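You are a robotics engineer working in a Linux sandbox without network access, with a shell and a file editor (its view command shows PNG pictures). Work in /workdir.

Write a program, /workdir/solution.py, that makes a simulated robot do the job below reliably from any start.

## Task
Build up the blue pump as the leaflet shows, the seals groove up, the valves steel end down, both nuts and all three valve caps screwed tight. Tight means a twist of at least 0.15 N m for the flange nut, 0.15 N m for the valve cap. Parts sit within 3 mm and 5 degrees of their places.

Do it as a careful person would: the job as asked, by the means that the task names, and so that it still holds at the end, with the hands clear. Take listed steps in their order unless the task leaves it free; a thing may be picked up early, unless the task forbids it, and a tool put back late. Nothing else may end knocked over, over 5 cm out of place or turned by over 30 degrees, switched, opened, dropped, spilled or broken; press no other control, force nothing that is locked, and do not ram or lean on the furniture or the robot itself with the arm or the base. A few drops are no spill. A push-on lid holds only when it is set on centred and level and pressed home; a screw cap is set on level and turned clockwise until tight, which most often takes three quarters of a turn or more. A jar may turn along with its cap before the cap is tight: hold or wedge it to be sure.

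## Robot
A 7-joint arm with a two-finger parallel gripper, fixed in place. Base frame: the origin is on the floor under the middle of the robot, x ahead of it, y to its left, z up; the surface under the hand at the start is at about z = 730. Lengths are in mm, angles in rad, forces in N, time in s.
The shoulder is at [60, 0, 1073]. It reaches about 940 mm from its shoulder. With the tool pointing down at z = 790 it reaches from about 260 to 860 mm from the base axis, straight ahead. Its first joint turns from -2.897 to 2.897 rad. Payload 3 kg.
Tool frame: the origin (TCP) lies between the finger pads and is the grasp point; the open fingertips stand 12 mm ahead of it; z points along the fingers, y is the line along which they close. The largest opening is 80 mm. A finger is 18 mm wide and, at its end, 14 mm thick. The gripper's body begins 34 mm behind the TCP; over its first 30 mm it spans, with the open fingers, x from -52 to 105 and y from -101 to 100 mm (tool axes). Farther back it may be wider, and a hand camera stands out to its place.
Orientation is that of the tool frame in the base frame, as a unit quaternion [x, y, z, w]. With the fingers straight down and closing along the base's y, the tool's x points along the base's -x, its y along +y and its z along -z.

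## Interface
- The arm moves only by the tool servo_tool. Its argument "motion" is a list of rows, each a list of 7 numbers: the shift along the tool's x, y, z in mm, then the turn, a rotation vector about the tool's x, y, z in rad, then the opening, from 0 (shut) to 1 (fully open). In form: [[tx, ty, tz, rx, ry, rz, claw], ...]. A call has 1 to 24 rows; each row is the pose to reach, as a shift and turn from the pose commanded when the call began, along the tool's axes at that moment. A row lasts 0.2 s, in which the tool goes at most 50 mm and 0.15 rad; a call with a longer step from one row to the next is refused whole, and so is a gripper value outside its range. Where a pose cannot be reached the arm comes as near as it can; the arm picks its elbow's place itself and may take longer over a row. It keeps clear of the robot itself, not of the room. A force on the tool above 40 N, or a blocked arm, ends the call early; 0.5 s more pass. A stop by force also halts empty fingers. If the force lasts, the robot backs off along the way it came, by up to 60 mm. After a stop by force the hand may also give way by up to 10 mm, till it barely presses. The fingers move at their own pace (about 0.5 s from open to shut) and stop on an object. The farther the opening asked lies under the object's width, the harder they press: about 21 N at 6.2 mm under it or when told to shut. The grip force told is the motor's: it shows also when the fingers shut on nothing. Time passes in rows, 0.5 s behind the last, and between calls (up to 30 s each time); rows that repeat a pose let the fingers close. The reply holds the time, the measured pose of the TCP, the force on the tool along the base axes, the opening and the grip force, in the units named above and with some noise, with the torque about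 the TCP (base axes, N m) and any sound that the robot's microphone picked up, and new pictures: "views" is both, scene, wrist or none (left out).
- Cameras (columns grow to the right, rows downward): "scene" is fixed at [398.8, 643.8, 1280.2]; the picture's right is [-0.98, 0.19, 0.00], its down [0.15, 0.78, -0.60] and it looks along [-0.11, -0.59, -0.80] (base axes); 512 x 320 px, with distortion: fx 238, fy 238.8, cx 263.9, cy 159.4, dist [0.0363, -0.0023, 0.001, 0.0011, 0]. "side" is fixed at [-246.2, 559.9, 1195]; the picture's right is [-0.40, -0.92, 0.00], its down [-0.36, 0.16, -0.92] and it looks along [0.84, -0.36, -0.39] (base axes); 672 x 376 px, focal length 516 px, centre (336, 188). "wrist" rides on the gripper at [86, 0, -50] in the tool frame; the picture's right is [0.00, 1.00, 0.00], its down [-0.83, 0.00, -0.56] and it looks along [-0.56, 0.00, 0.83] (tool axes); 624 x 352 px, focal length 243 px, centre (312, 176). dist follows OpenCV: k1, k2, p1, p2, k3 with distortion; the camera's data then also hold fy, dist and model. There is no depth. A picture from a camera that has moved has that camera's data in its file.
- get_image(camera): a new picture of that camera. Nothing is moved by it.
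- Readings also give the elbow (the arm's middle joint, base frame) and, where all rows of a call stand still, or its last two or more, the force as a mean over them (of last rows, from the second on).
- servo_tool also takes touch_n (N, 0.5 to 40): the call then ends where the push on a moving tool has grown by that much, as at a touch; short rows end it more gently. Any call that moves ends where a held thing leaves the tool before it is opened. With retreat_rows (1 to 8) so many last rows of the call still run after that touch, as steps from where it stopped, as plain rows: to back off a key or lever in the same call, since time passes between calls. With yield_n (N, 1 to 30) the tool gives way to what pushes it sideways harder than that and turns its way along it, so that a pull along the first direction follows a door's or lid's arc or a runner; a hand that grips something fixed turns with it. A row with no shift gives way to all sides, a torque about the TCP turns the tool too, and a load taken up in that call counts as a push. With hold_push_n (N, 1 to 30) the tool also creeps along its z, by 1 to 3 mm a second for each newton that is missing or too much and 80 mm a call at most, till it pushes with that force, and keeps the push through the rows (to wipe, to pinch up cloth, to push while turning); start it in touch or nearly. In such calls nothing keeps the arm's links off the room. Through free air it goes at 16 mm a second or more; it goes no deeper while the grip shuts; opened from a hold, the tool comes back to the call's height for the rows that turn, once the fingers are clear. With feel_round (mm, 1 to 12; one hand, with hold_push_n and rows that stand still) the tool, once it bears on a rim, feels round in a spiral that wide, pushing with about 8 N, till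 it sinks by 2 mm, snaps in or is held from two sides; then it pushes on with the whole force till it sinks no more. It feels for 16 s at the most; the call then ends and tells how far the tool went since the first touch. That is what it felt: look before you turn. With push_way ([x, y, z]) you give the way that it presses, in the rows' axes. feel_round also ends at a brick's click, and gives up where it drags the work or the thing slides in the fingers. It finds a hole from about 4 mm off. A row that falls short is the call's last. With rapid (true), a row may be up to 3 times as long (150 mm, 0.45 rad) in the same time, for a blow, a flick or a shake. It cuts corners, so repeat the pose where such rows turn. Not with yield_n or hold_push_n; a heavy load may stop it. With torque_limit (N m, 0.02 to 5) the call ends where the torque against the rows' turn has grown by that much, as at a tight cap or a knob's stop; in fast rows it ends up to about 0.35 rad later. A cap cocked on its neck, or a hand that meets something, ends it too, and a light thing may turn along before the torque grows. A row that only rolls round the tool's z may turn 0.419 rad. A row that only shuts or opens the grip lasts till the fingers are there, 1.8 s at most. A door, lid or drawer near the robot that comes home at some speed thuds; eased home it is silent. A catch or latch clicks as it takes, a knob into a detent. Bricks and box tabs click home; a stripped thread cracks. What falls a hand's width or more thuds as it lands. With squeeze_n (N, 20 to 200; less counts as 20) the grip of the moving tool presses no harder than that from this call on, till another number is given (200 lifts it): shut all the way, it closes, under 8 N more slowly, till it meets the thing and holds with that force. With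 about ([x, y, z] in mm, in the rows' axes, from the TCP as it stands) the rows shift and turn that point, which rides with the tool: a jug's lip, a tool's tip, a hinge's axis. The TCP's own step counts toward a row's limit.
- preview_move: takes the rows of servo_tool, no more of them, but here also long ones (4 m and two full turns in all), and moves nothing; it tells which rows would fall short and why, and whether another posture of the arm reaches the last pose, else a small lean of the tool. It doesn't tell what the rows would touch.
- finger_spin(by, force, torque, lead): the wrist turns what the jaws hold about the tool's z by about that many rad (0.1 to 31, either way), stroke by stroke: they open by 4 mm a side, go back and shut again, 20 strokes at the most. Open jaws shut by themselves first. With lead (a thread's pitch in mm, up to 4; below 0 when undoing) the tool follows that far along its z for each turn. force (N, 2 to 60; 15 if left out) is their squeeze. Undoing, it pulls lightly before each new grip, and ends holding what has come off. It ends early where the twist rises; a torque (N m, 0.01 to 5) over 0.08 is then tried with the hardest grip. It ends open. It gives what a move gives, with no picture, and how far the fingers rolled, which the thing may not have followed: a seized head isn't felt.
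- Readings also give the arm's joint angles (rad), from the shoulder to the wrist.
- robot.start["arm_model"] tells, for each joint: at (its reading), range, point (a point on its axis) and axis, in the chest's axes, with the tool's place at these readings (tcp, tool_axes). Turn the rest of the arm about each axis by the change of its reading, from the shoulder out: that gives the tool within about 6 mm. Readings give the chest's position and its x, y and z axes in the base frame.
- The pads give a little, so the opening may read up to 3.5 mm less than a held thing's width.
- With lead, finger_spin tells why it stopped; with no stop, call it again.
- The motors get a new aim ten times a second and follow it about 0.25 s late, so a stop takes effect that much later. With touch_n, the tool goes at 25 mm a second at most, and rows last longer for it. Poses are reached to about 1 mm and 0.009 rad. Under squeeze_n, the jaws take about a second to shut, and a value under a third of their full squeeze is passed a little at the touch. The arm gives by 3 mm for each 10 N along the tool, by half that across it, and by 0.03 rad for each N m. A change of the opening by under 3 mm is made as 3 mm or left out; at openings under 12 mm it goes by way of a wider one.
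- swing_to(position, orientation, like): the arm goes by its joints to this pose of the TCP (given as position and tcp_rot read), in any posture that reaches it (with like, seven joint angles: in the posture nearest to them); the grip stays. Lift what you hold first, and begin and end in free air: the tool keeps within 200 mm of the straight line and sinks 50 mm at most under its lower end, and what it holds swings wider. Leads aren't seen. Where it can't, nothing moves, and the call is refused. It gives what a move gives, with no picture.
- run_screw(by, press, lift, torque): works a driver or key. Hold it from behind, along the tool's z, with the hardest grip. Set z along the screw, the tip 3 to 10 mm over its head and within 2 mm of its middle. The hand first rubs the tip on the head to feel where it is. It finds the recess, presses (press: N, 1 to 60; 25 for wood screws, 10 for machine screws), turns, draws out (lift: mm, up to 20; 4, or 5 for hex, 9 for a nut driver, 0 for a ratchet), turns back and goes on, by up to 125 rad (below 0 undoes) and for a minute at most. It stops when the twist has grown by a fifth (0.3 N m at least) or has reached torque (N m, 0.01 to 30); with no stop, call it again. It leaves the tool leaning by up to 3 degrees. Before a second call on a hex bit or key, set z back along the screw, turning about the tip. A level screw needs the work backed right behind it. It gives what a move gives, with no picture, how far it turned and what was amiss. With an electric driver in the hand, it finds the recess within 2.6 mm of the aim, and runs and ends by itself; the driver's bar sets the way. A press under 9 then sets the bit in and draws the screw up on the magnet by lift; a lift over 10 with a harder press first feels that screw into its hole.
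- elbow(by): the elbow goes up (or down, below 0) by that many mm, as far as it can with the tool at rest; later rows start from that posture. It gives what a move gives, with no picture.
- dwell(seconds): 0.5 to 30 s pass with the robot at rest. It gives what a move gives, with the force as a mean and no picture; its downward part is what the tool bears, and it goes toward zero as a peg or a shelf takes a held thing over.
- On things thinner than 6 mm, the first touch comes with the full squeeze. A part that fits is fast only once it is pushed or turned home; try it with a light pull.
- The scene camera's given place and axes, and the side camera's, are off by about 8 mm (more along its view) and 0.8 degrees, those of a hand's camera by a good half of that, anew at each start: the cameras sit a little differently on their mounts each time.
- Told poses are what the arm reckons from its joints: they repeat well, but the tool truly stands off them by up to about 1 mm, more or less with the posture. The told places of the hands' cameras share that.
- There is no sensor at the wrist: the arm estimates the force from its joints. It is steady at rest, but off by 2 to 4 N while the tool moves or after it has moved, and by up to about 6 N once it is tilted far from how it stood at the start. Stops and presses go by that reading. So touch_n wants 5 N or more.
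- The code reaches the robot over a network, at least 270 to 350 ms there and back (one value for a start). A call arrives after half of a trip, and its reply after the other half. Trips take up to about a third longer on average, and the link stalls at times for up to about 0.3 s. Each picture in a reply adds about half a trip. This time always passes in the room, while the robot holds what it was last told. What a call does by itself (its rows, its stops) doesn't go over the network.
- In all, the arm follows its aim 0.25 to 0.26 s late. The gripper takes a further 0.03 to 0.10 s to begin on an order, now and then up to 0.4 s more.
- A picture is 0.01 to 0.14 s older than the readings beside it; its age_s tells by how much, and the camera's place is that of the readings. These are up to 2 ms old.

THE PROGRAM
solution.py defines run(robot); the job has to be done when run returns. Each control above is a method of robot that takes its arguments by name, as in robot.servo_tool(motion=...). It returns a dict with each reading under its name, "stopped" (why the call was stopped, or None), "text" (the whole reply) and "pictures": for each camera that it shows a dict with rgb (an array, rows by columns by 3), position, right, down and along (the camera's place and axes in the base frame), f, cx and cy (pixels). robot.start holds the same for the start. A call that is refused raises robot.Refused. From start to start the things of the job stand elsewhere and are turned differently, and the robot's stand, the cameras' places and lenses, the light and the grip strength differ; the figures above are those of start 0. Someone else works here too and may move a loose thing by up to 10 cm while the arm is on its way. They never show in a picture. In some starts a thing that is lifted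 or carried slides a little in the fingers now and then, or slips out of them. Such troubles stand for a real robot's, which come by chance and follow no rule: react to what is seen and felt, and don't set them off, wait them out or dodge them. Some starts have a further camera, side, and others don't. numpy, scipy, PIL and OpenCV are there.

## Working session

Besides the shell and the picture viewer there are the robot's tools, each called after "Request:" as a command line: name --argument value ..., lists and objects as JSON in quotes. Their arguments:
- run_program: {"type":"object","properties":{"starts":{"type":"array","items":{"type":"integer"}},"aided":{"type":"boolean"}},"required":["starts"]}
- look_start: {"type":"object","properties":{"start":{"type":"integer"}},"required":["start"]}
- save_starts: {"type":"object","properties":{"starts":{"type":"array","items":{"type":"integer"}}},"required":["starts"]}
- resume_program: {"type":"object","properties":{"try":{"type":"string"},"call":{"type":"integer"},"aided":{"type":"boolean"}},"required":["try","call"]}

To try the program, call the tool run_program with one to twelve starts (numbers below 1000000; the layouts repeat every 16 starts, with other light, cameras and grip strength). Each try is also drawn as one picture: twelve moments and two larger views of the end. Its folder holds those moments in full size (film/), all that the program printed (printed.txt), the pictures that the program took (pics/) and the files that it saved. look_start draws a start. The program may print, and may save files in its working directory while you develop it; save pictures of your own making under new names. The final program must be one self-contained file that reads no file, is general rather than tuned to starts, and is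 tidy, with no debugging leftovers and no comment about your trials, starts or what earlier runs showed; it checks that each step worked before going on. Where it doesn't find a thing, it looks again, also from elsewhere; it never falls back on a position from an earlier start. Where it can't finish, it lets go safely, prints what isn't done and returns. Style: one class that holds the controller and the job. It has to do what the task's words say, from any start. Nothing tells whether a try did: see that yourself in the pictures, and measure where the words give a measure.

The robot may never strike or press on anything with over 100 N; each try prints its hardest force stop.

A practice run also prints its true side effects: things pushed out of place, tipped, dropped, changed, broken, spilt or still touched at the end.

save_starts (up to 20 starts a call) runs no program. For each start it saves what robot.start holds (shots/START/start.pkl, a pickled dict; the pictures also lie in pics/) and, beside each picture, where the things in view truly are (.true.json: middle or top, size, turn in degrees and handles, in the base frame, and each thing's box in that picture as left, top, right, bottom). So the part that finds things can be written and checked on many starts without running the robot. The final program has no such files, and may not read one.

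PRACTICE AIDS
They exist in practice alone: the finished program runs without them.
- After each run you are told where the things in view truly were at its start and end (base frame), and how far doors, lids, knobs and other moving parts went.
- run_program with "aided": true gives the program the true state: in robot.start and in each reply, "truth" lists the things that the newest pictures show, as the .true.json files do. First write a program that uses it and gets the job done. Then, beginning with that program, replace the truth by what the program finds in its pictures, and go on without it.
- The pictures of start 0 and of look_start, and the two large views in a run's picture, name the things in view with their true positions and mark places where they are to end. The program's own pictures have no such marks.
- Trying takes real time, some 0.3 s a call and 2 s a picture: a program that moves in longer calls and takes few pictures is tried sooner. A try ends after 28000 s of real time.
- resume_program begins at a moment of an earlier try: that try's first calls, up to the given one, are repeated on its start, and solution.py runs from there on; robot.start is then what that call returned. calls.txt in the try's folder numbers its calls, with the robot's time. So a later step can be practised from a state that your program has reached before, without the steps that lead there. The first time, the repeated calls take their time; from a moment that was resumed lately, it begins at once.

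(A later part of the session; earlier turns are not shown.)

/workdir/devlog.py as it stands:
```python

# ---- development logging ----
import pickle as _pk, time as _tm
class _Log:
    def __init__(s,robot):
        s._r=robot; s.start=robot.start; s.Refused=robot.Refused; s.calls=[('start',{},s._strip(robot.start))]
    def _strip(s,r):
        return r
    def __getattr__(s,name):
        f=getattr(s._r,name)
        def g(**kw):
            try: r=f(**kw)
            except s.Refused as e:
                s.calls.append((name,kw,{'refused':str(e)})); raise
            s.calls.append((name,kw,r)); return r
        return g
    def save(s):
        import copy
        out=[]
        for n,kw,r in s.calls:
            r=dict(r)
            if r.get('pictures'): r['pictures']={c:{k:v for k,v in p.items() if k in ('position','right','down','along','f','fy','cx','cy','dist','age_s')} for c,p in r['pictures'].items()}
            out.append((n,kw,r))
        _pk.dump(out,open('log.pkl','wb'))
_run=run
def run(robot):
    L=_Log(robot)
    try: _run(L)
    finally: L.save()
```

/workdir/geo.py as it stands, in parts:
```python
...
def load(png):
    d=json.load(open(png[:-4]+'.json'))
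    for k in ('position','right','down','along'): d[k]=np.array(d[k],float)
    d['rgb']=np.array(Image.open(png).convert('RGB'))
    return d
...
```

```bash
cd /workdir; python3 -c "
import pickle
L=pickle.load(open('runs/008_start1/log.pkl','rb'))
for i,(n,kw,r) in enumerate(L):
    if r.get('stopped'): print(i,n,r['position'],r['stopped'])
for i,(n,kw,r) in enumerate(L[:40]):
    if 'position' in r: print(i,r['position'],r['tcp_rot'],r['joint angles'])
print(L[6])
"
```

```text
51 servo_tool [418.4, 120.4, 742.4] stopped in row 11: the force on the tool changed by as much as was asked; the commanded pose now lies on the row's line, as far along as the tool got
54 servo_tool [418.0, 119.8, 742.3] stopped in row 7: the force on the tool changed by as much as was asked; the commanded pose now lies on the row's line, as far along as the tool got
63 servo_tool [417.7, 119.7, 742.6] stopped in row 2: the force on the tool passed its limit at 40 N (the readings are from after the stop); the commanded pose is now the measured one
0 [461.5, -123.2, 1032.8] [0.0, 1.0, 0.0, 0.0] [-0.01, -0.353, -0.281, 2.536, -0.117, 0.949, -0.206]
1 [582.8, -138.3, 911.5] [0.663, 0.748, 0.0, -0.001] [-0.033, 0.216, -0.225, 2.248, 0.077, 0.688, 1.138]
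2 [580.9, -138.2, 911.8] [0.662, 0.749, 0.001, -0.001] [-0.033, 0.211, -0.225, 2.255, 0.075, 0.682, 1.134]
3 [582.5, -137.9, 911.5] [0.665, 0.747, 0.0, 0.002] [-0.03, 0.215, -0.227, 2.251, 0.072, 0.677, 1.145]
4 [581.3, -137.9, 911.6] [0.665, 0.747, 0.0, 0.002] [-0.03, 0.211, -0.227, 2.257, 0.072, 0.675, 1.145]
5 [581.8, -138.5, 911.4] [0.661, 0.75, 0.001, -0.002] [-0.035, 0.216, -0.225, 2.248, 0.079, 0.688, 1.127]
7 [610.1, 54.9, 934.4] [-0.34, 0.94, -0.001, -0.004] [-0.01, 0.202, 0.113, 2.189, -0.035, 0.759, -0.571]
8 [610.4, 54.8, 934.3] [-0.335, 0.942, -0.002, 0.003] [-0.01, 0.197, 0.112, 2.199, -0.037, 0.74, -0.557]
9 [610.4, 54.7, 934.2] [-0.339, 0.941, 0.002, 0.001] [-0.014, 0.201, 0.113, 2.194, -0.026, 0.747, -0.574]
10 [610.5, 54.8, 934.2] [-0.335, 0.942, 0.0, -0.003] [-0.01, 0.202, 0.112, 2.189, -0.035, 0.757, -0.559]
11 [609.8, 55.4, 934.3] [-0.339, 0.941, 0.002, 0.001] [-0.012, 0.199, 0.113, 2.197, -0.026, 0.745, -0.572]
13 [566.5, 61.7, 942.1] [0.679, 0.734, 0.001, 0.003] [0.154, 0.073, -0.031, 2.346, -0.002, 0.719, 1.616]
14 [566.7, 61.2, 942.3] [0.679, 0.734, -0.003, -0.001] [0.152, 0.077, -0.031, 2.337, 0.002, 0.731, 1.613]
15 [567.4, 61.8, 943.1] [0.679, 0.734, 0.002, 0.0] [0.152, 0.075, -0.03, 2.34, 0.009, 0.723, 1.607]
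16 [566.6, 61.1, 943.0] [0.679, 0.734, -0.002, 0.0] [0.152, 0.075, -0.031, 2.337, 0.0, 0.733, 1.613]
17 [567.2, 61.8, 941.7] [0.676, 0.737, 0.003, 0.0] [0.15, 0.077, -0.03, 2.342, 0.009, 0.721, 1.599]
19 [616.2, -210.1, 940.6] [0.469, 0.883, -0.001, 0.0] [-0.185, 0.3, -0.182, 2.033, 0.072, 0.815, 0.567]
20 [617.9, -208.2, 938.9] [0.469, 0.883, -0.001, 0.0] [-0.183, 0.304, -0.18, 2.032, 0.072, 0.81, 0.572]
21 [616.9, -208.8, 938.6] [0.465, 0.885, -0.001, 0.001] [-0.185, 0.304, -0.18, 2.033, 0.07, 0.81, 0.562]
22 [617.0, -209.0, 939.8] [0.469, 0.883, 0.001, -0.003] [-0.187, 0.305, -0.18, 2.026, 0.075, 0.824, 0.565]
23 [617.0, -208.7, 938.7] [0.469, 0.883, -0.002, 0.001] [-0.183, 0.304, -0.182, 2.033, 0.07, 0.81, 0.571]
25 [616.9, -56.2, 923.0] [0.112, 0.994, 0.002, 0.0] [-0.093, 0.237, -0.009, 2.175, 0.009, 0.728, 0.117]
26 [619.0, -57.1, 922.4] [0.118, 0.993, 0.0, 0.003] [-0.091, 0.241, -0.01, 2.173, 0.005, 0.723, 0.129]
27 [618.0, -56.1, 921.2] [0.114, 0.993, 0.0, -0.002] [-0.091, 0.243, -0.009, 2.169, 0.005, 0.733, 0.124]
28 [618.1, -56.5, 922.4] [0.114, 0.993, 0.0, -0.002] [-0.091, 0.241, -0.009, 2.169, 0.005, 0.735, 0.126]
29 [618.5, -56.9, 922.4] [0.118, 0.993, -0.002, 0.001] [-0.087, 0.241, -0.012, 2.171, -0.002, 0.726, 0.14]
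31 [484.0, -181.9, 935.6] [-0.221, 0.975, 0.002, 0.003] [-0.293, -0.042, -0.113, 2.512, 0.003, 0.667, -0.855]
32 [484.2, -181.9, 936.8] [-0.219, 0.976, -0.001, -0.002] [-0.293, -0.042, -0.112, 2.508, -0.014, 0.677, -0.834]
33 [484.8, -181.2, 936.8] [-0.219, 0.976, 0.001, 0.001] [-0.293, -0.042, -0.112, 2.508, -0.002, 0.672, -0.845]
34 [484.1, -182.1, 936.7] [-0.219, 0.976, 0.001, 0.001] [-0.293, -0.042, -0.113, 2.51, -0.002, 0.672, -0.846]
35 [484.9, -181.1, 936.7] [-0.219, 0.976, -0.001, -0.003] [-0.293, -0.04, -0.11, 2.506, -0.014, 0.677, -0.833]
37 [421.6, 119.9, 848.9] [0.004, 1.0, -0.003, 0.003] [0.021, 0.003, 0.297, 2.789, -0.023, 0.346, 0.347]
38 [421.8, 118.9, 759.5] [0.002, 1.0, -0.003, 0.002] [0.164, 0.344, 0.072, 2.719, -0.368, 0.082, 0.604]
39 [420.5, 120.6, 759.8] [-0.002, 1.0, 0.001, -0.001] [0.141, 0.344, 0.096, 2.721, -0.36, 0.084, 0.586]
('get_image', {'camera': 'wrist'}, {'stopped': None, 'text': 'taken', 'taken': '', 'pictures': {'wrist': {'position': array([571.1, -54.9, 957.9]), 'right': array([ 0.9921,  0.1252, -0.0012]), 'down': array([ 0.1045, -0.8231,  0.5582]), 'along': array([ 0.069 , -0.554 , -0.8297]), 'f': 243.4, 'cx': 312.0, 'cy': 176.0, 'age_s': 0.024}}})
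```

```bash
cd /workdir; cat > lib1.py <<'EOF'
import numpy as np, math
from scipy.spatial.transform import Rotation as Rot
np.set_printoptions(precision=1,suppress=True)
_o=open('out.txt','w')
def P(*x): print(*x,file=_o,flush=True)
def down(yaw=0.0,pitch=0.0):
    return Rot.from_euler('z',yaw).as_matrix()@Rot.from_euler('y',-pitch).as_matrix()@np.diag([-1.,1,-1])
class Arm:
    def __init__(s,robot):
        s.r=robot; s.last=robot.start; s.sync(); s.claw=1.0 if s.last['grasp_force']<5 else 0.0
        if s.last['grasp_force']<5: s.claw=s.last['gripper_width']/80
    @property
    def pm(s): return np.array(s.last['position'],float)
    def sync(s):
        s.p=s.pm; s.R=Rot.from_quat(s.last['tcp_rot']).as_matrix()
    def rep(s,tag):
        r=s.last; ex=[l for l in r['text'].split('\n') if l.split(':')[0] not in ('time_s','position','tcp_rot','wrist_force','mean force','moment','gripper_width','grasp_force','joint angles','elbow',"joints allow a turn about the tool's z of",'chest position','chest axes')]
        P(tag,'t',r['time_s'],r['position'],'F',r['wrist_force'],'M',r['moment'],'w',r['gripper_width'],r['grasp_force'],' | '.join(ex)[:400])
    def truth(s,name,near=None):
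        T=s.last.get('truth') or []
        T=[t for t in (T['things'] if isinstance(T,dict) else T) if name in t['name']]
        if near is not None: T=sorted(T,key=lambda t:np.linalg.norm(np.array(t['centre'])-near))[:1]
        for t in T: P('   truth',t['name'],t['centre'],t['yaw'],t['tilt'],t['foot_top_z'])
        return T
    def move(s,p,R=None,claw=None,step=40,hold=0,views='none',**kw):
        R=s.R if R is None else R
        if claw is not None: s.claw=claw
        p=np.array(p,float)
        while True:
            d=s.R.T@(p-s.p); w=Rot.from_matrix(s.R.T@R).as_rotvec()
            n=max(1,math.ceil(np.linalg.norm(d)/step),math.ceil(np.linalg.norm(w)/0.14))
            m=min(n,24-hold)
            rows=[[*(d*k/n),*(w*k/n),s.claw] for k in range(1,m+1)]
            if m==n: rows+= [rows[-1]]*hold
            rows=[[float(x) for x in r] for r in rows]
            s.last=s.r.servo_tool(motion=rows,views=views if m==n else 'none',**kw)
            if s.last['stopped']:
                s.sync(); return s.last
            s.p=s.p+s.R@(d*m/n); s.R=s.R@Rot.from_rotvec(w*m/n).as_matrix()
            if 'hold_push_n' in kw or 'yield_n' in kw or np.linalg.norm(s.p-s.pm)>6: s.sync()
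            if m==n: return s.last
    def exact(s,p,R=None,tol=.5,**kw):
        p=np.array(p,float); s.move(p,R,**kw)
        for i in range(4):
            e=p-s.pm
            if np.linalg.norm(e[:2])<tol and abs(e[2])<.8: break
            s.move(s.p+.7*e)
    def rel(s,d,**kw): return s.move(s.p+d,**kw)
    def grip(s,w,n=4,**kw): return s.move(s.p,claw=w/80,hold=n-1,**kw)
    def pick(s,x,y,z,yaw,w,to=0):
        s.move([*s.p[:2],920]); s.move([x,y,920],down(yaw),claw=(w+14)/80); s.move([x,y,z+25]); s.exact([x,y,z+12]); s.exact([x,y,z],step=5)
        s.grip(to,views='wrist'); s.rep('gripped'); s.move([x,y,920],views='wrist'); s.rep('lifted')
PX,PY,PZ=595.0,-69.4,791.8
EOF
cat lib1.py > solution.py; cat >> solution.py <<'EOF'
def run(robot):
    a=Arm(robot)
    a.pick(572,179,744,0,15)
    S=np.array([PX,PY+92,855.])
    a.move([*S[:2],920],down(0))
    for off in ((0,0),(1.2,0),(0,1.2),(-2,0),(0,2),(3,0)):
        a.exact(S+[*off,18],views='wrist' if off==(0,0) else 'none'); a.rep(f'above {off}')
        a.rel([0,0,-16],step=2,touch_n=6); a.rep('  down')
        a.move(S+[*off,18],step=5,views='wrist'); a.truth('dowel',S)
    a.exact(S+[0,0,18])
    a.move(S+[0,0,-28],step=4,touch_n=8,views='wrist'); a.rep('deep'); a.truth('dowel',S)
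    a.grip(26,views='wrist'); a.rep('open'); a.truth('dowel',S)
    a.move(S+[0,0,60],views='wrist'); a.truth('dowel',S)
    # retainer
    a.pick(492,94,744,0.6,32)
    S=np.array([PX,PY+50,818.5])
    a.move([*S[:2],920],down(np.pi/2))
    for off in ((0,0),(1.2,0),(0,1.2),(-2,0),(0,2),(3,0)):
        a.exact(S+[*off,18],views='wrist' if off==(0,0) else 'none'); a.rep(f'above {off}')
        a.rel([0,0,-16],step=2,touch_n=6); a.rep('  down')
        a.move(S+[*off,18],step=5,views='wrist'); a.truth('retainer',S)
    a.exact(S+[0,0,18])
    a.move(S+[0,0,-15],step=3,touch_n=8,views='wrist'); a.rep('deep'); a.truth('retainer',S)
    a.grip(44,views='wrist'); a.rep('open'); a.truth('retainer',S)
    a.move(S+[0,0,70],views='wrist'); a.truth('retainer',S)
    # seal
    x,y=618,194
    a.move([*a.p[:2],920]); a.move([x,y,920],down(0),claw=.5); a.move([x,y,770]); a.exact([x,y,755]); a.exact([x,y,744],step=5,views='wrist')
    for w in (30,27,24,21,0):
        a.grip(w,views='wrist'); a.rep(f'grip {w}')
    a.move([x,y,920],views='wrist'); a.truth('seal',a.p)
    a.move([*S[:2],920],down(np.pi/2))
    a.exact(S+[0,0,18],views='wrist'); a.rep('above')
    a.move(S+[0,0,-6],step=2,touch_n=8,views='wrist'); a.rep('deep'); a.truth('cup',S)
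    a.move(S+[0,0,-8],step=2,touch_n=15,views='wrist'); a.rep('deep'); a.truth('cup',S)
    a.move(a.p,hold=8,hold_push_n=20,views='wrist'); a.rep('push'); a.truth('cup',S)
    a.grip(44,views='wrist'); a.rep('open'); a.truth('cup',S)
    a.move(S+[0,0,70],views='wrist'); a.truth('cup',S)
EOF
cat devlog.py >> solution.py
```

```text
(no output)
```

Request:
run_program --starts '[1]' --aided true

```text
start 1: the program ran to its end; ended at 150 s after 103 calls; force stops 2, the hardest at 40 N; side effects: none; picture: runs/009_start1/film.png
truly, at the start (base frame, mm): alloy pump head middle [484.0, -130.0, 755.0], turned 79.0 degrees; hollow dowel middle [572.0, 179.0, 736.0], turned 87.0 degrees; hollow dowel middle [471.0, 7.0, 736.0], turned -151.0 degrees; seal retainer middle [492.0, 94.0, 735.0], turned -165.0 degrees; cup seal middle [397.0, -13.0, 734.0], turned -1.0 degrees; cage valve middle [637.0, -318.0, 742.0], turned -132.0 degrees; seal retainer middle [400.0, 221.0, 735.0], turned -44.0 degrees; cup seal middle [713.0, 252.0, 734.0], turned 155.0 degrees; cage valve middle [662.0, -228.0, 742.0], turned -175.0 degrees; seal retainer middle [685.0, 79.0, 735.0], turned 40.0 degrees; cup seal middle [618.0, 194.0, 734.0], turned 13.0 degrees; cage valve middle [706.0, -166.0, 742.0], turned -68.0 degrees; flange nut middle [775.0, -242.0, 737.0], turned -50.0 degrees; flange nut middle [705.0, -10.0, 737.0], turned -148.0 degrees; valve cap middle [489.0, -274.0, 739.0], turned 167.0 degrees; valve cap middle [609.0, -255.0, 739.0], turned -133.0 degrees
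truly, at the end (base frame, mm): alloy pump head middle [484.0, -130.0, 755.0], turned 79.0 degrees; hollow dowel middle [595.0, 22.0, 800.0], turned 87.0 degrees; hollow dowel middle [471.0, 7.0, 736.0], turned -151.0 degrees; seal retainer middle [415.0, 52.0, 735.0], turned -165.0 degrees; cup seal middle [397.0, -13.0, 734.0], turned -1.0 degrees; cage valve middle [637.0, -318.0, 742.0], turned -132.0 degrees; seal retainer middle [400.0, 221.0, 735.0], turned -44.0 degrees; cup seal middle [713.0, 252.0, 734.0], turned 155.0 degrees; seal retainer middle [685.0, 79.0, 735.0], turned 40.0 degrees; cup seal middle [598.0, -20.0, 821.0], turned 101.0 degrees; cage valve middle [706.0, -166.0, 742.0], turned -68.0 degrees; flange nut middle [775.0, -242.0, 737.0], turned -50.0 degrees; flange nut middle [705.0, -10.0, 737.0], turned -148.0 degrees; valve cap middle [489.0, -274.0, 739.0], turned 167.0 degrees; valve cap middle [609.0, -255.0, 739.0], turned -133.0 degrees; valve cap middle [700.0, -62.0, 739.0], turned -178.0 degrees
```

```bash
cd /workdir; d=$(ls -d runs/* | tail -1); cat $d/out.txt | cut -c1-330
```

```text
gripped t 10.0 [572.3, 178.7, 743.8] F [0.8, -0.9, 0.9] M [-0.01, 0.31, 0.17] w 14.0 39.9 
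lifted t 12.0 [571.0, 178.7, 919.4] F [-0.3, -1.7, 2.0] M [0.23, 0.14, 0.02] w 14.0 40.5 
above (0, 0) t 15.0 [595.0, 22.1, 872.9] F [0.6, -1.4, -0.9] M [0.21, 0.22, 0.01] w 14.0 40.3 
  down t 17.7 [595.3, 22.6, 857.1] F [0.9, -1.2, 1.6] M [-0.05, 0.19, 0.16] w 14.0 40.5 
   truth hollow dowel [595.0, 22.0, 866.0] 87.0 0 [859.0, 872.0]
above (1.2, 0) t 20.4 [596.4, 22.2, 872.7] F [0.8, -2.8, 1.5] M [0.17, 0.25, -0.03] w 14.0 39.5 
  down t 22.1 [596.4, 22.1, 868.6] F [0.3, -2.8, 2.2] M [0.2, 0.28, 0.15] w 14.0 39.8 stopped in row 4: the force on the tool changed by as much as was asked; the commanded pose now lies on the row's line, as far along as the tool got
   truth hollow dowel [595.0, 23.0, 866.0] 87.0 0 [860.0, 872.0]
above (0, 1.2) t 25.2 [594.6, 24.1, 873.1] F [0.1, -1.8, 1.1] M [0.24, 0.0, 0.06] w 14.0 40.2 
  down t 27.2 [595.4, 22.9, 868.3] F [-0.7, -2.8, 1.6] M [0.25, 0.1, -0.05] w 14.0 39.8 stopped in row 6: the force on the tool changed by as much as was asked; the commanded pose now lies on the row's line, as far along as the tool got
   truth hollow dowel [594.0, 25.0, 865.0] 87.0 0 [859.0, 872.0]
above (-2, 0) t 31.4 [593.2, 22.5, 872.8] F [-1.1, -2.0, 1.2] M [0.09, 0.0, 0.0] w 14.0 40.7 
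  down t 33.0 [592.8, 22.1, 870.5] F [-1.5, -2.0, 1.9] M [0.2, -0.05, 0.02] w 14.0 40.3 stopped in row 4: the force on the tool changed by as much as was asked; the commanded pose now lies on the row's line, as far along as the tool got
   truth hollow dowel [593.0, 23.0, 866.0] 87.0 0 [860.0, 872.0]
above (0, 2) t 36.2 [594.8, 24.9, 873.1] F [-1.9, -1.8, 2.0] M [0.11, -0.06, -0.05] w 14.0 39.7 
  down t 38.0 [595.1, 24.9, 870.6] F [-2.3, -1.4, 2.7] M [0.12, -0.11, 0.05] w 14.0 39.6 stopped in row 5: the force on the tool changed by as much as was asked; the commanded pose now lies on the row's line, as far along as the tool got
   truth hollow dowel [595.0, 25.0, 865.0] 87.0 0 [859.0, 871.0]
above (3, 0) t 41.1 [598.4, 22.7, 873.3] F [-1.6, -2.1, 1.7] M [-0.01, -0.03, 0.08] w 14.0 40.0 
  down t 42.8 [598.3, 22.1, 870.6] F [-1.3, -2.2, 2.1] M [0.17, 0.01, 0.13] w 14.0 39.9 stopped in row 4: the force on the tool changed by as much as was asked; the commanded pose now lies on the row's line, as far along as the tool got
   truth hollow dowel [597.0, 23.0, 865.0] 87.0 0 [859.0, 871.0]
deep t 52.3 [595.5, 22.6, 827.7] F [1.1, -3.5, 2.9] M [0.13, 0.09, 0.22] w 14.0 40.5 
   truth hollow dowel [595.0, 23.0, 820.0] 87.0 0 [814.0, 826.0]
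open t 54.2 [594.9, 23.0, 827.0] F [-0.6, -1.7, 2.1] M [0.11, 0.11, -0.03] w 26.0 0.1 
   truth hollow dowel [595.0, 22.0, 800.0] 87.0 0 [794.0, 806.0]
   truth hollow dowel [595.0, 22.0, 800.0] 87.0 0 [794.0, 806.0]
gripped t 68.0 [491.7, 94.2, 744.2] F [0.6, -2.8, -0.4] M [0.14, 0.24, 0.09] w 0.0 28.4 
lifted t 70.0 [491.9, 94.8, 919.6] F [0.9, -1.9, 2.4] M [0.16, 0.21, -0.01] w 0.0 27.6 
above (0, 0) t 73.8 [595.2, -19.3, 836.9] F [0.6, -3.1, 2.0] M [0.19, 0.13, 0.04] w 0.0 27.9 
  down t 75.5 [594.9, -19.1, 834.5] F [0.4, -4.3, 2.1] M [0.43, 0.17, 0.12] w 0.0 28.0 stopped in row 4: the force on the tool changed by as much as was asked; the commanded pose now lies on the row's line, as far along as the tool got
   truth seal retainer [685.0, 79.0, 735.0] 40.0 0 [730.0, 740.0]
above (1.2, 0) t 77.8 [596.2, -19.3, 836.1] F [-0.4, -3.5, 1.3] M [0.17, 0.17, -0.05] w 0.0 27.3 
  down t 79.4 [596.2, -19.3, 834.5] F [-1.2, -3.5, 2.4] M [0.23, 0.05, 0.05] w 0.0 28.5 stopped in row 4: the force on the tool changed by as much as was asked; the commanded pose now lies on the row's line, as far along as the tool got
   truth seal retainer [685.0, 79.0, 735.0] 40.0 0 [730.0, 740.0]
above (0, 1.2) t 81.6 [595.0, -18.2, 836.3] F [-1.7, -4.0, 1.6] M [0.35, -0.03, 0.08] w 0.0 28.0 
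  down t 83.1 [595.2, -18.6, 834.6] F [-2.2, -3.8, 1.7] M [0.39, -0.08, 0.11] w 0.0 27.4 stopped in row 4: the force on the tool changed by as much as was asked; the commanded pose now lies on the row's line, as far along as the tool got
   truth seal retainer [685.0, 79.0, 735.0] 40.0 0 [730.0, 740.0]
above (-2, 0) t 89.5 [592.1, -19.6, 836.6] F [-2.6, -2.7, 1.0] M [0.28, -0.2, -0.07] w 0.0 28.0 
  down t 91.0 [592.3, -19.5, 834.5] F [-2.3, -2.5, 1.6] M [0.24, -0.15, 0.17] w 0.0 27.9 stopped in row 4: the force on the tool changed by as much as was asked; the commanded pose now lies on the row's line, as far along as the tool got
   truth seal retainer [685.0, 79.0, 735.0] 40.0 0 [730.0, 740.0]
above (0, 2) t 94.2 [595.2, -17.6, 836.9] F [-1.4, -2.2, 1.0] M [0.18, -0.17, 0.09] w 0.0 27.9 
  down t 95.5 [595.1, -17.5, 834.5] F [-1.1, -2.3, 0.7] M [0.15, 0.04, 0.05] w 0.0 0.1 stops so far: 1, the hardest at 40 N | stopped in row 3: the force on the tool passed its limit at 40 N (the readings are from after the stop); the commanded pose is now the measured one
   truth seal retainer [685.0, 79.0, 735.0] 40.0 0 [730.0, 740.0]
above (3, 0) t 102.1 [598.5, -19.5, 836.6] F [-0.7, -1.8, 1.3] M [0.09, 0.09, 0.06] w 0.0 0.0 stops so far: 1, the hardest at 40 N
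  down t 103.6 [598.0, -18.7, 834.6] F [-1.6, -1.5, 2.5] M [0.14, 0.07, 0.08] w 0.0 0.2 stops so far: 1, the hardest at 40 N | stopped in row 3: the force on the tool changed by as much as was asked; the commanded pose now lies on the row's line, as far along as the tool got
   truth seal retainer [685.0, 79.0, 735.0] 40.0 0 [730.0, 740.0]
deep t 107.1 [594.7, -19.7, 834.5] F [-0.2, -2.5, -0.3] M [0.19, 0.12, 0.08] w 0.0 0.1 stops so far: 2, the hardest at 40 N | stopped in row 3: the force on the tool passed its limit at 40 N (the readings are from after the stop); the commanded pose is now the measured one
   truth seal retainer [685.0, 79.0, 735.0] 40.0 0 [730.0, 740.0]
open t 109.1 [594.9, -19.7, 834.4] F [0.1, -2.6, 0.3] M [0.19, 0.13, 0.06] w 43.8 0.1 stops so far: 2, the hardest at 40 N
   truth seal retainer [685.0, 79.0, 735.0] 40.0 0 [730.0, 740.0]
   truth seal retainer [685.0, 79.0, 735.0] 40.0 0 [730.0, 740.0]
grip 30 t 125.0 [618.1, 193.8, 743.8] F [0.2, -2.1, 0.8] M [0.09, 0.14, 0.1] w 29.8 0.1 stops so far: 2, the hardest at 40 N
grip 27 t 126.7 [618.1, 193.8, 743.8] F [0.2, -2.1, 0.8] M [0.11, 0.12, 0.07] w 27.0 0.1 stops so far: 2, the hardest at 40 N
grip 24 t 128.5 [618.1, 193.8, 743.8] F [0.2, -2.1, 0.8] M [0.1, 0.11, 0.07] w 24.8 2.8 stops so far: 2, the hardest at 40 N
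grip 21 t 130.4 [618.1, 193.8, 743.8] F [0.2, -2.1, 0.9] M [0.11, 0.11, 0.07] w 22.5 6.9 stops so far: 2, the hardest at 40 N
grip 0 t 132.4 [618.1, 193.8, 743.8] F [0.2, -2.1, 0.9] M [0.11, 0.11, 0.06] w 17.8 37.1 stops so far: 2, the hardest at 40 N
   truth cup seal [618.0, 193.0, 912.0] 13.0 2 [907.0, 916.0]
above t 139.4 [594.8, -19.8, 836.4] F [-1.1, -1.6, -0.4] M [0.1, 0.0, 0.05] w 18.0 37.4 stops so far: 2, the hardest at 40 N
deep t 141.2 [594.9, -19.8, 834.5] F [-1.4, -1.6, 0.8] M [0.17, 0.05, 0.06] w 18.0 36.9 stops so far: 2, the hardest at 40 N | stopped in row 4: the force on the tool changed by as much as was asked; the commanded pose now lies on the row's line, as far along as the tool got
   truth cup seal [595.0, -20.0, 826.0] 103.0 2 [822.0, 831.0]
deep t 143.2 [594.9, -19.7, 834.3] F [-0.5, -1.4, 0.2] M [0.13, 0.1, 0.01] w 18.0 37.5 stops so far: 2, the hardest at 40 N | stopped in row 5: the force on the tool changed by as much as was asked; the commanded pose now lies on the row's line, as far along as the tool got
   truth cup seal [595.0, -20.0, 826.0] 103.0 1 [822.0, 830.0]
push t 145.9 [595.4, -19.9, 833.9] F [-7.7, -1.0, 20.3] M [0.02, 0.3, 0.03] w 18.0 37.2 stops so far: 2, the hardest at 40 N
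   truth cup seal [596.0, -20.0, 826.0] 103.0 1 [822.0, 830.0]
open t 148.7 [595.7, -19.9, 833.9] F [0.1, -1.0, 0.7] M [0.01, 0.13, 0.05] w 43.8 0.0 stops so far: 2, the hardest at 40 N
   truth cup seal [598.0, -20.0, 821.0] 101.0 32 [808.0, 834.0]
   truth cup seal [598.0, -20.0, 821.0] 101.0 32 [808.0, 834.0]
```

```bash
cd /workdir && ls && cat lib1.py && cat devlog.py && cat solution.py | tail -80
```

```text
devlog.py
fit0.py
geo.py
lib0.py
lib1.py
mont.py
pics
runs
shots
solution.py
start0
t1.py
t2.py
v
import numpy as np, math
from scipy.spatial.transform import Rotation as Rot
np.set_printoptions(precision=1,suppress=True)
_o=open('out.txt','w')
def P(*x): print(*x,file=_o,flush=True)
def down(yaw=0.0,pitch=0.0):
    return Rot.from_euler('z',yaw).as_matrix()@Rot.from_euler('y',-pitch).as_matrix()@np.diag([-1.,1,-1])
class Arm:
    def __init__(s,robot):
        s.r=robot; s.last=robot.start; s.sync(); s.claw=1.0 if s.last['grasp_force']<5 else 0.0
        if s.last['grasp_force']<5: s.claw=s.last['gripper_width']/80
    @property
    def pm(s): return np.array(s.last['position'],float)
    def sync(s):
        s.p=s.pm; s.R=Rot.from_quat(s.last['tcp_rot']).as_matrix()
    def rep(s,tag):
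        r=s.last; ex=[l for l in r['text'].split('\n') if l.split(':')[0] not in ('time_s','position','tcp_rot','wrist_force','mean force','moment','gripper_width','grasp_force','joint angles','elbow',"joints allow a turn about the tool's z of",'chest position','chest axes')]
        P(tag,'t',r['time_s'],r['position'],'F',r['wrist_force'],'M',r['moment'],'w',r['gripper_width'],r['grasp_force'],' | '.join(ex)[:400])
    def truth(s,name,near=None):
        T=s.last.get('truth') or []
        T=[t for t in (T['things'] if isinstance(T,dict) else T) if name in t['name']]
        if near is not None: T=sorted(T,key=lambda t:np.linalg.norm(np.array(t['centre'])-near))[:1]
        for t in T: P('   truth',t['name'],t['centre'],t['yaw'],t['tilt'],t['foot_top_z'])
        return T
    def move(s,p,R=None,claw=None,step=40,hold=0,views='none',**kw):
        R=s.R if R is None else R
        if claw is not None: s.claw=claw
        p=np.array(p,float)
        while True:
            d=s.R.T@(p-s.p); w=Rot.from_matrix(s.R.T@R).as_rotvec()
            n=max(1,math.ceil(np.linalg.norm(d)/step),math.ceil(np.linalg.norm(w)/0.14))
            m=min(n,24-hold)
            rows=[[*(d*k/n),*(w*k/n),s.claw] for k in range(1,m+1)]
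            if m==n: rows+= [rows[-1]]*hold
            rows=[[float(x) for x in r] for r in rows]
            s.last=s.r.servo_tool(motion=rows,views=views if m==n else 'none',**kw)
            if s.last['stopped']:
                s.sync(); return s.last
            s.p=s.p+s.R@(d*m/n); s.R=s.R@Rot.from_rotvec(w*m/n).as_matrix()
            if 'hold_push_n' in kw or 'yield_n' in kw or np.linalg.norm(s.p-s.pm)>6: s.sync()
            if m==n: return s.last
    def exact(s,p,R=None,tol=.5,**kw):
        p=np.array(p,float); s.move(p,R,**kw)
        for i in range(4):
            e=p-s.pm
            if np.linalg.norm(e[:2])<tol and abs(e[2])<.8: break
            s.move(s.p+.7*e)
    def rel(s,d,**kw): return s.move(s.p+d,**kw)
    def grip(s,w,n=4,**kw): return s.move(s.p,claw=w/80,hold=n-1,**kw)
    def pick(s,x,y,z,yaw,w,to=0):
        s.move([*s.p[:2],920]); s.move([x,y,920],down(yaw),claw=(w+14)/80); s.move([x,y,z+25]); s.exact([x,y,z+12]); s.exact([x,y,z],step=5)
        s.grip(to,views='wrist'); s.rep('gripped'); s.move([x,y,920],views='wrist'); s.rep('lifted')
PX,PY,PZ=595.0,-69.4,791.8

# ---- development logging ----
import pickle as _pk, time as _tm
class _Log:
    def __init__(s,robot):
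        s._r=robot; s.start=robot.start; s.Refused=robot.Refused; s.calls=[('start',{},s._strip(robot.start))]
    def _strip(s,r):
        return r
    def __getattr__(s,name):
        f=getattr(s._r,name)
        def g(**kw):
            try: r=f(**kw)
            except s.Refused as e:
                s.calls.append((name,kw,{'refused':str(e)})); raise
            s.calls.append((name,kw,r)); return r
        return g
    def save(s):
        import copy
        out=[]
        for n,kw,r in s.calls:
            r=dict(r)
            if r.get('pictures'): r['pictures']={c:{k:v for k,v in p.items() if k in ('position','right','down','along','f','fy','cx','cy','dist','age_s')} for c,p in r['pictures'].items()}
            out.append((n,kw,r))
        _pk.dump(out,open('log.pkl','wb'))
_run=run
def run(robot):
    L=_Log(robot)
    try: _run(L)
    finally: L.save()
            if m==n: return s.last
    def exact(s,p,R=None,tol=.5,**kw):
        p=np.array(p,float); s.move(p,R,**kw)
        for i in range(4):
            e=p-s.pm
            if np.linalg.norm(e[:2])<tol and abs(e[2])<.8: break
            s.move(s.p+.7*e)
    def rel(s,d,**kw): return s.move(s.p+d,**kw)
    def grip(s,w,n=4,**kw): return s.move(s.p,claw=w/80,hold=n-1,**kw)
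    def pick(s,x,y,z,yaw,w,to=0):
        s.move([*s.p[:2],920]); s.move([x,y,920],down(yaw),claw=(w+14)/80); s.move([x,y,z+25]); s.exact([x,y,z+12]); s.exact([x,y,z],step=5)
        s.grip(to,views='wrist'); s.rep('gripped'); s.move([x,y,920],views='wrist'); s.rep('lifted')
PX,PY,PZ=595.0,-69.4,791.8
def run(robot):
    a=Arm(robot)
    a.pick(572,179,744,0,15)
    S=np.array([PX,PY+92,855.])
    a.move([*S[:2],920],down(0))
    for off in ((0,0),(1.2,0),(0,1.2),(-2,0),(0,2),(3,0)):
        a.exact(S+[*off,18],views='wrist' if off==(0,0) else 'none'); a.rep(f'above {off}')
        a.rel([0,0,-16],step=2,touch_n=6); a.rep('  down')
        a.move(S+[*off,18],step=5,views='wrist'); a.truth('dowel',S)
    a.exact(S+[0,0,18])
    a.move(S+[0,0,-28],step=4,touch_n=8,views='wrist'); a.rep('deep'); a.truth('dowel',S)
    a.grip(26,views='wrist'); a.rep('open'); a.truth('dowel',S)
    a.move(S+[0,0,60],views='wrist'); a.truth('dowel',S)
    # retainer
    a.pick(492,94,744,0.6,32)
    S=np.array([PX,PY+50,818.5])
    a.move([*S[:2],920],down(np.pi/2))
    for off in ((0,0),(1.2,0),(0,1.2),(-2,0),(0,2),(3,0)):
        a.exact(S+[*off,18],views='wrist' if off==(0,0) else 'none'); a.rep(f'above {off}')
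        a.rel([0,0,-16],step=2,touch_n=6); a.rep('  down')
        a.move(S+[*off,18],step=5,views='wrist'); a.truth('retainer',S)
    a.exact(S+[0,0,18])
    a.move(S+[0,0,-15],step=3,touch_n=8,views='wrist'); a.rep('deep'); a.truth('retainer',S)
    a.grip(44,views='wrist'); a.rep('open'); a.truth('retainer',S)
    a.move(S+[0,0,70],views='wrist'); a.truth('retainer',S)
    # seal
    x,y=618,194
    a.move([*a.p[:2],920]); a.move([x,y,920],down(0),claw=.5); a.move([x,y,770]); a.exact([x,y,755]); a.exact([x,y,744],step=5,views='wrist')
    for w in (30,27,24,21,0):
        a.grip(w,views='wrist'); a.rep(f'grip {w}')
    a.move([x,y,920],views='wrist'); a.truth('seal',a.p)
    a.move([*S[:2],920],down(np.pi/2))
    a.exact(S+[0,0,18],views='wrist'); a.rep('above')
    a.move(S+[0,0,-6],step=2,touch_n=8,views='wrist'); a.rep('deep'); a.truth('cup',S)
    a.move(S+[0,0,-8],step=2,touch_n=15,views='wrist'); a.rep('deep'); a.truth('cup',S)
    a.move(a.p,hold=8,hold_push_n=20,views='wrist'); a.rep('push'); a.truth('cup',S)
    a.grip(44,views='wrist'); a.rep('open'); a.truth('cup',S)
    a.move(S+[0,0,70],views='wrist'); a.truth('cup',S)

# ---- development logging ----
import pickle as _pk, time as _tm
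class _Log:
    def __init__(s,robot):
        s._r=robot; s.start=robot.start; s.Refused=robot.Refused; s.calls=[('start',{},s._strip(robot.start))]
    def _strip(s,r):
        return r
    def __getattr__(s,name):
        f=getattr(s._r,name)
        def g(**kw):
            try: r=f(**kw)
            except s.Refused as e:
                s.calls.append((name,kw,{'refused':str(e)})); raise
            s.calls.append((name,kw,r)); return r
        return g
    def save(s):
        import copy
        out=[]
        for n,kw,r in s.calls:
            r=dict(r)
            if r.get('pictures'): r['pictures']={c:{k:v for k,v in p.items() if k in ('position','right','down','along','f','fy','cx','cy','dist','age_s')} for c,p in r['pictures'].items()}
            out.append((n,kw,r))
        _pk.dump(out,open('log.pkl','wb'))
_run=run
def run(robot):
    L=_Log(robot)
    try: _run(L)
    finally: L.save()
```

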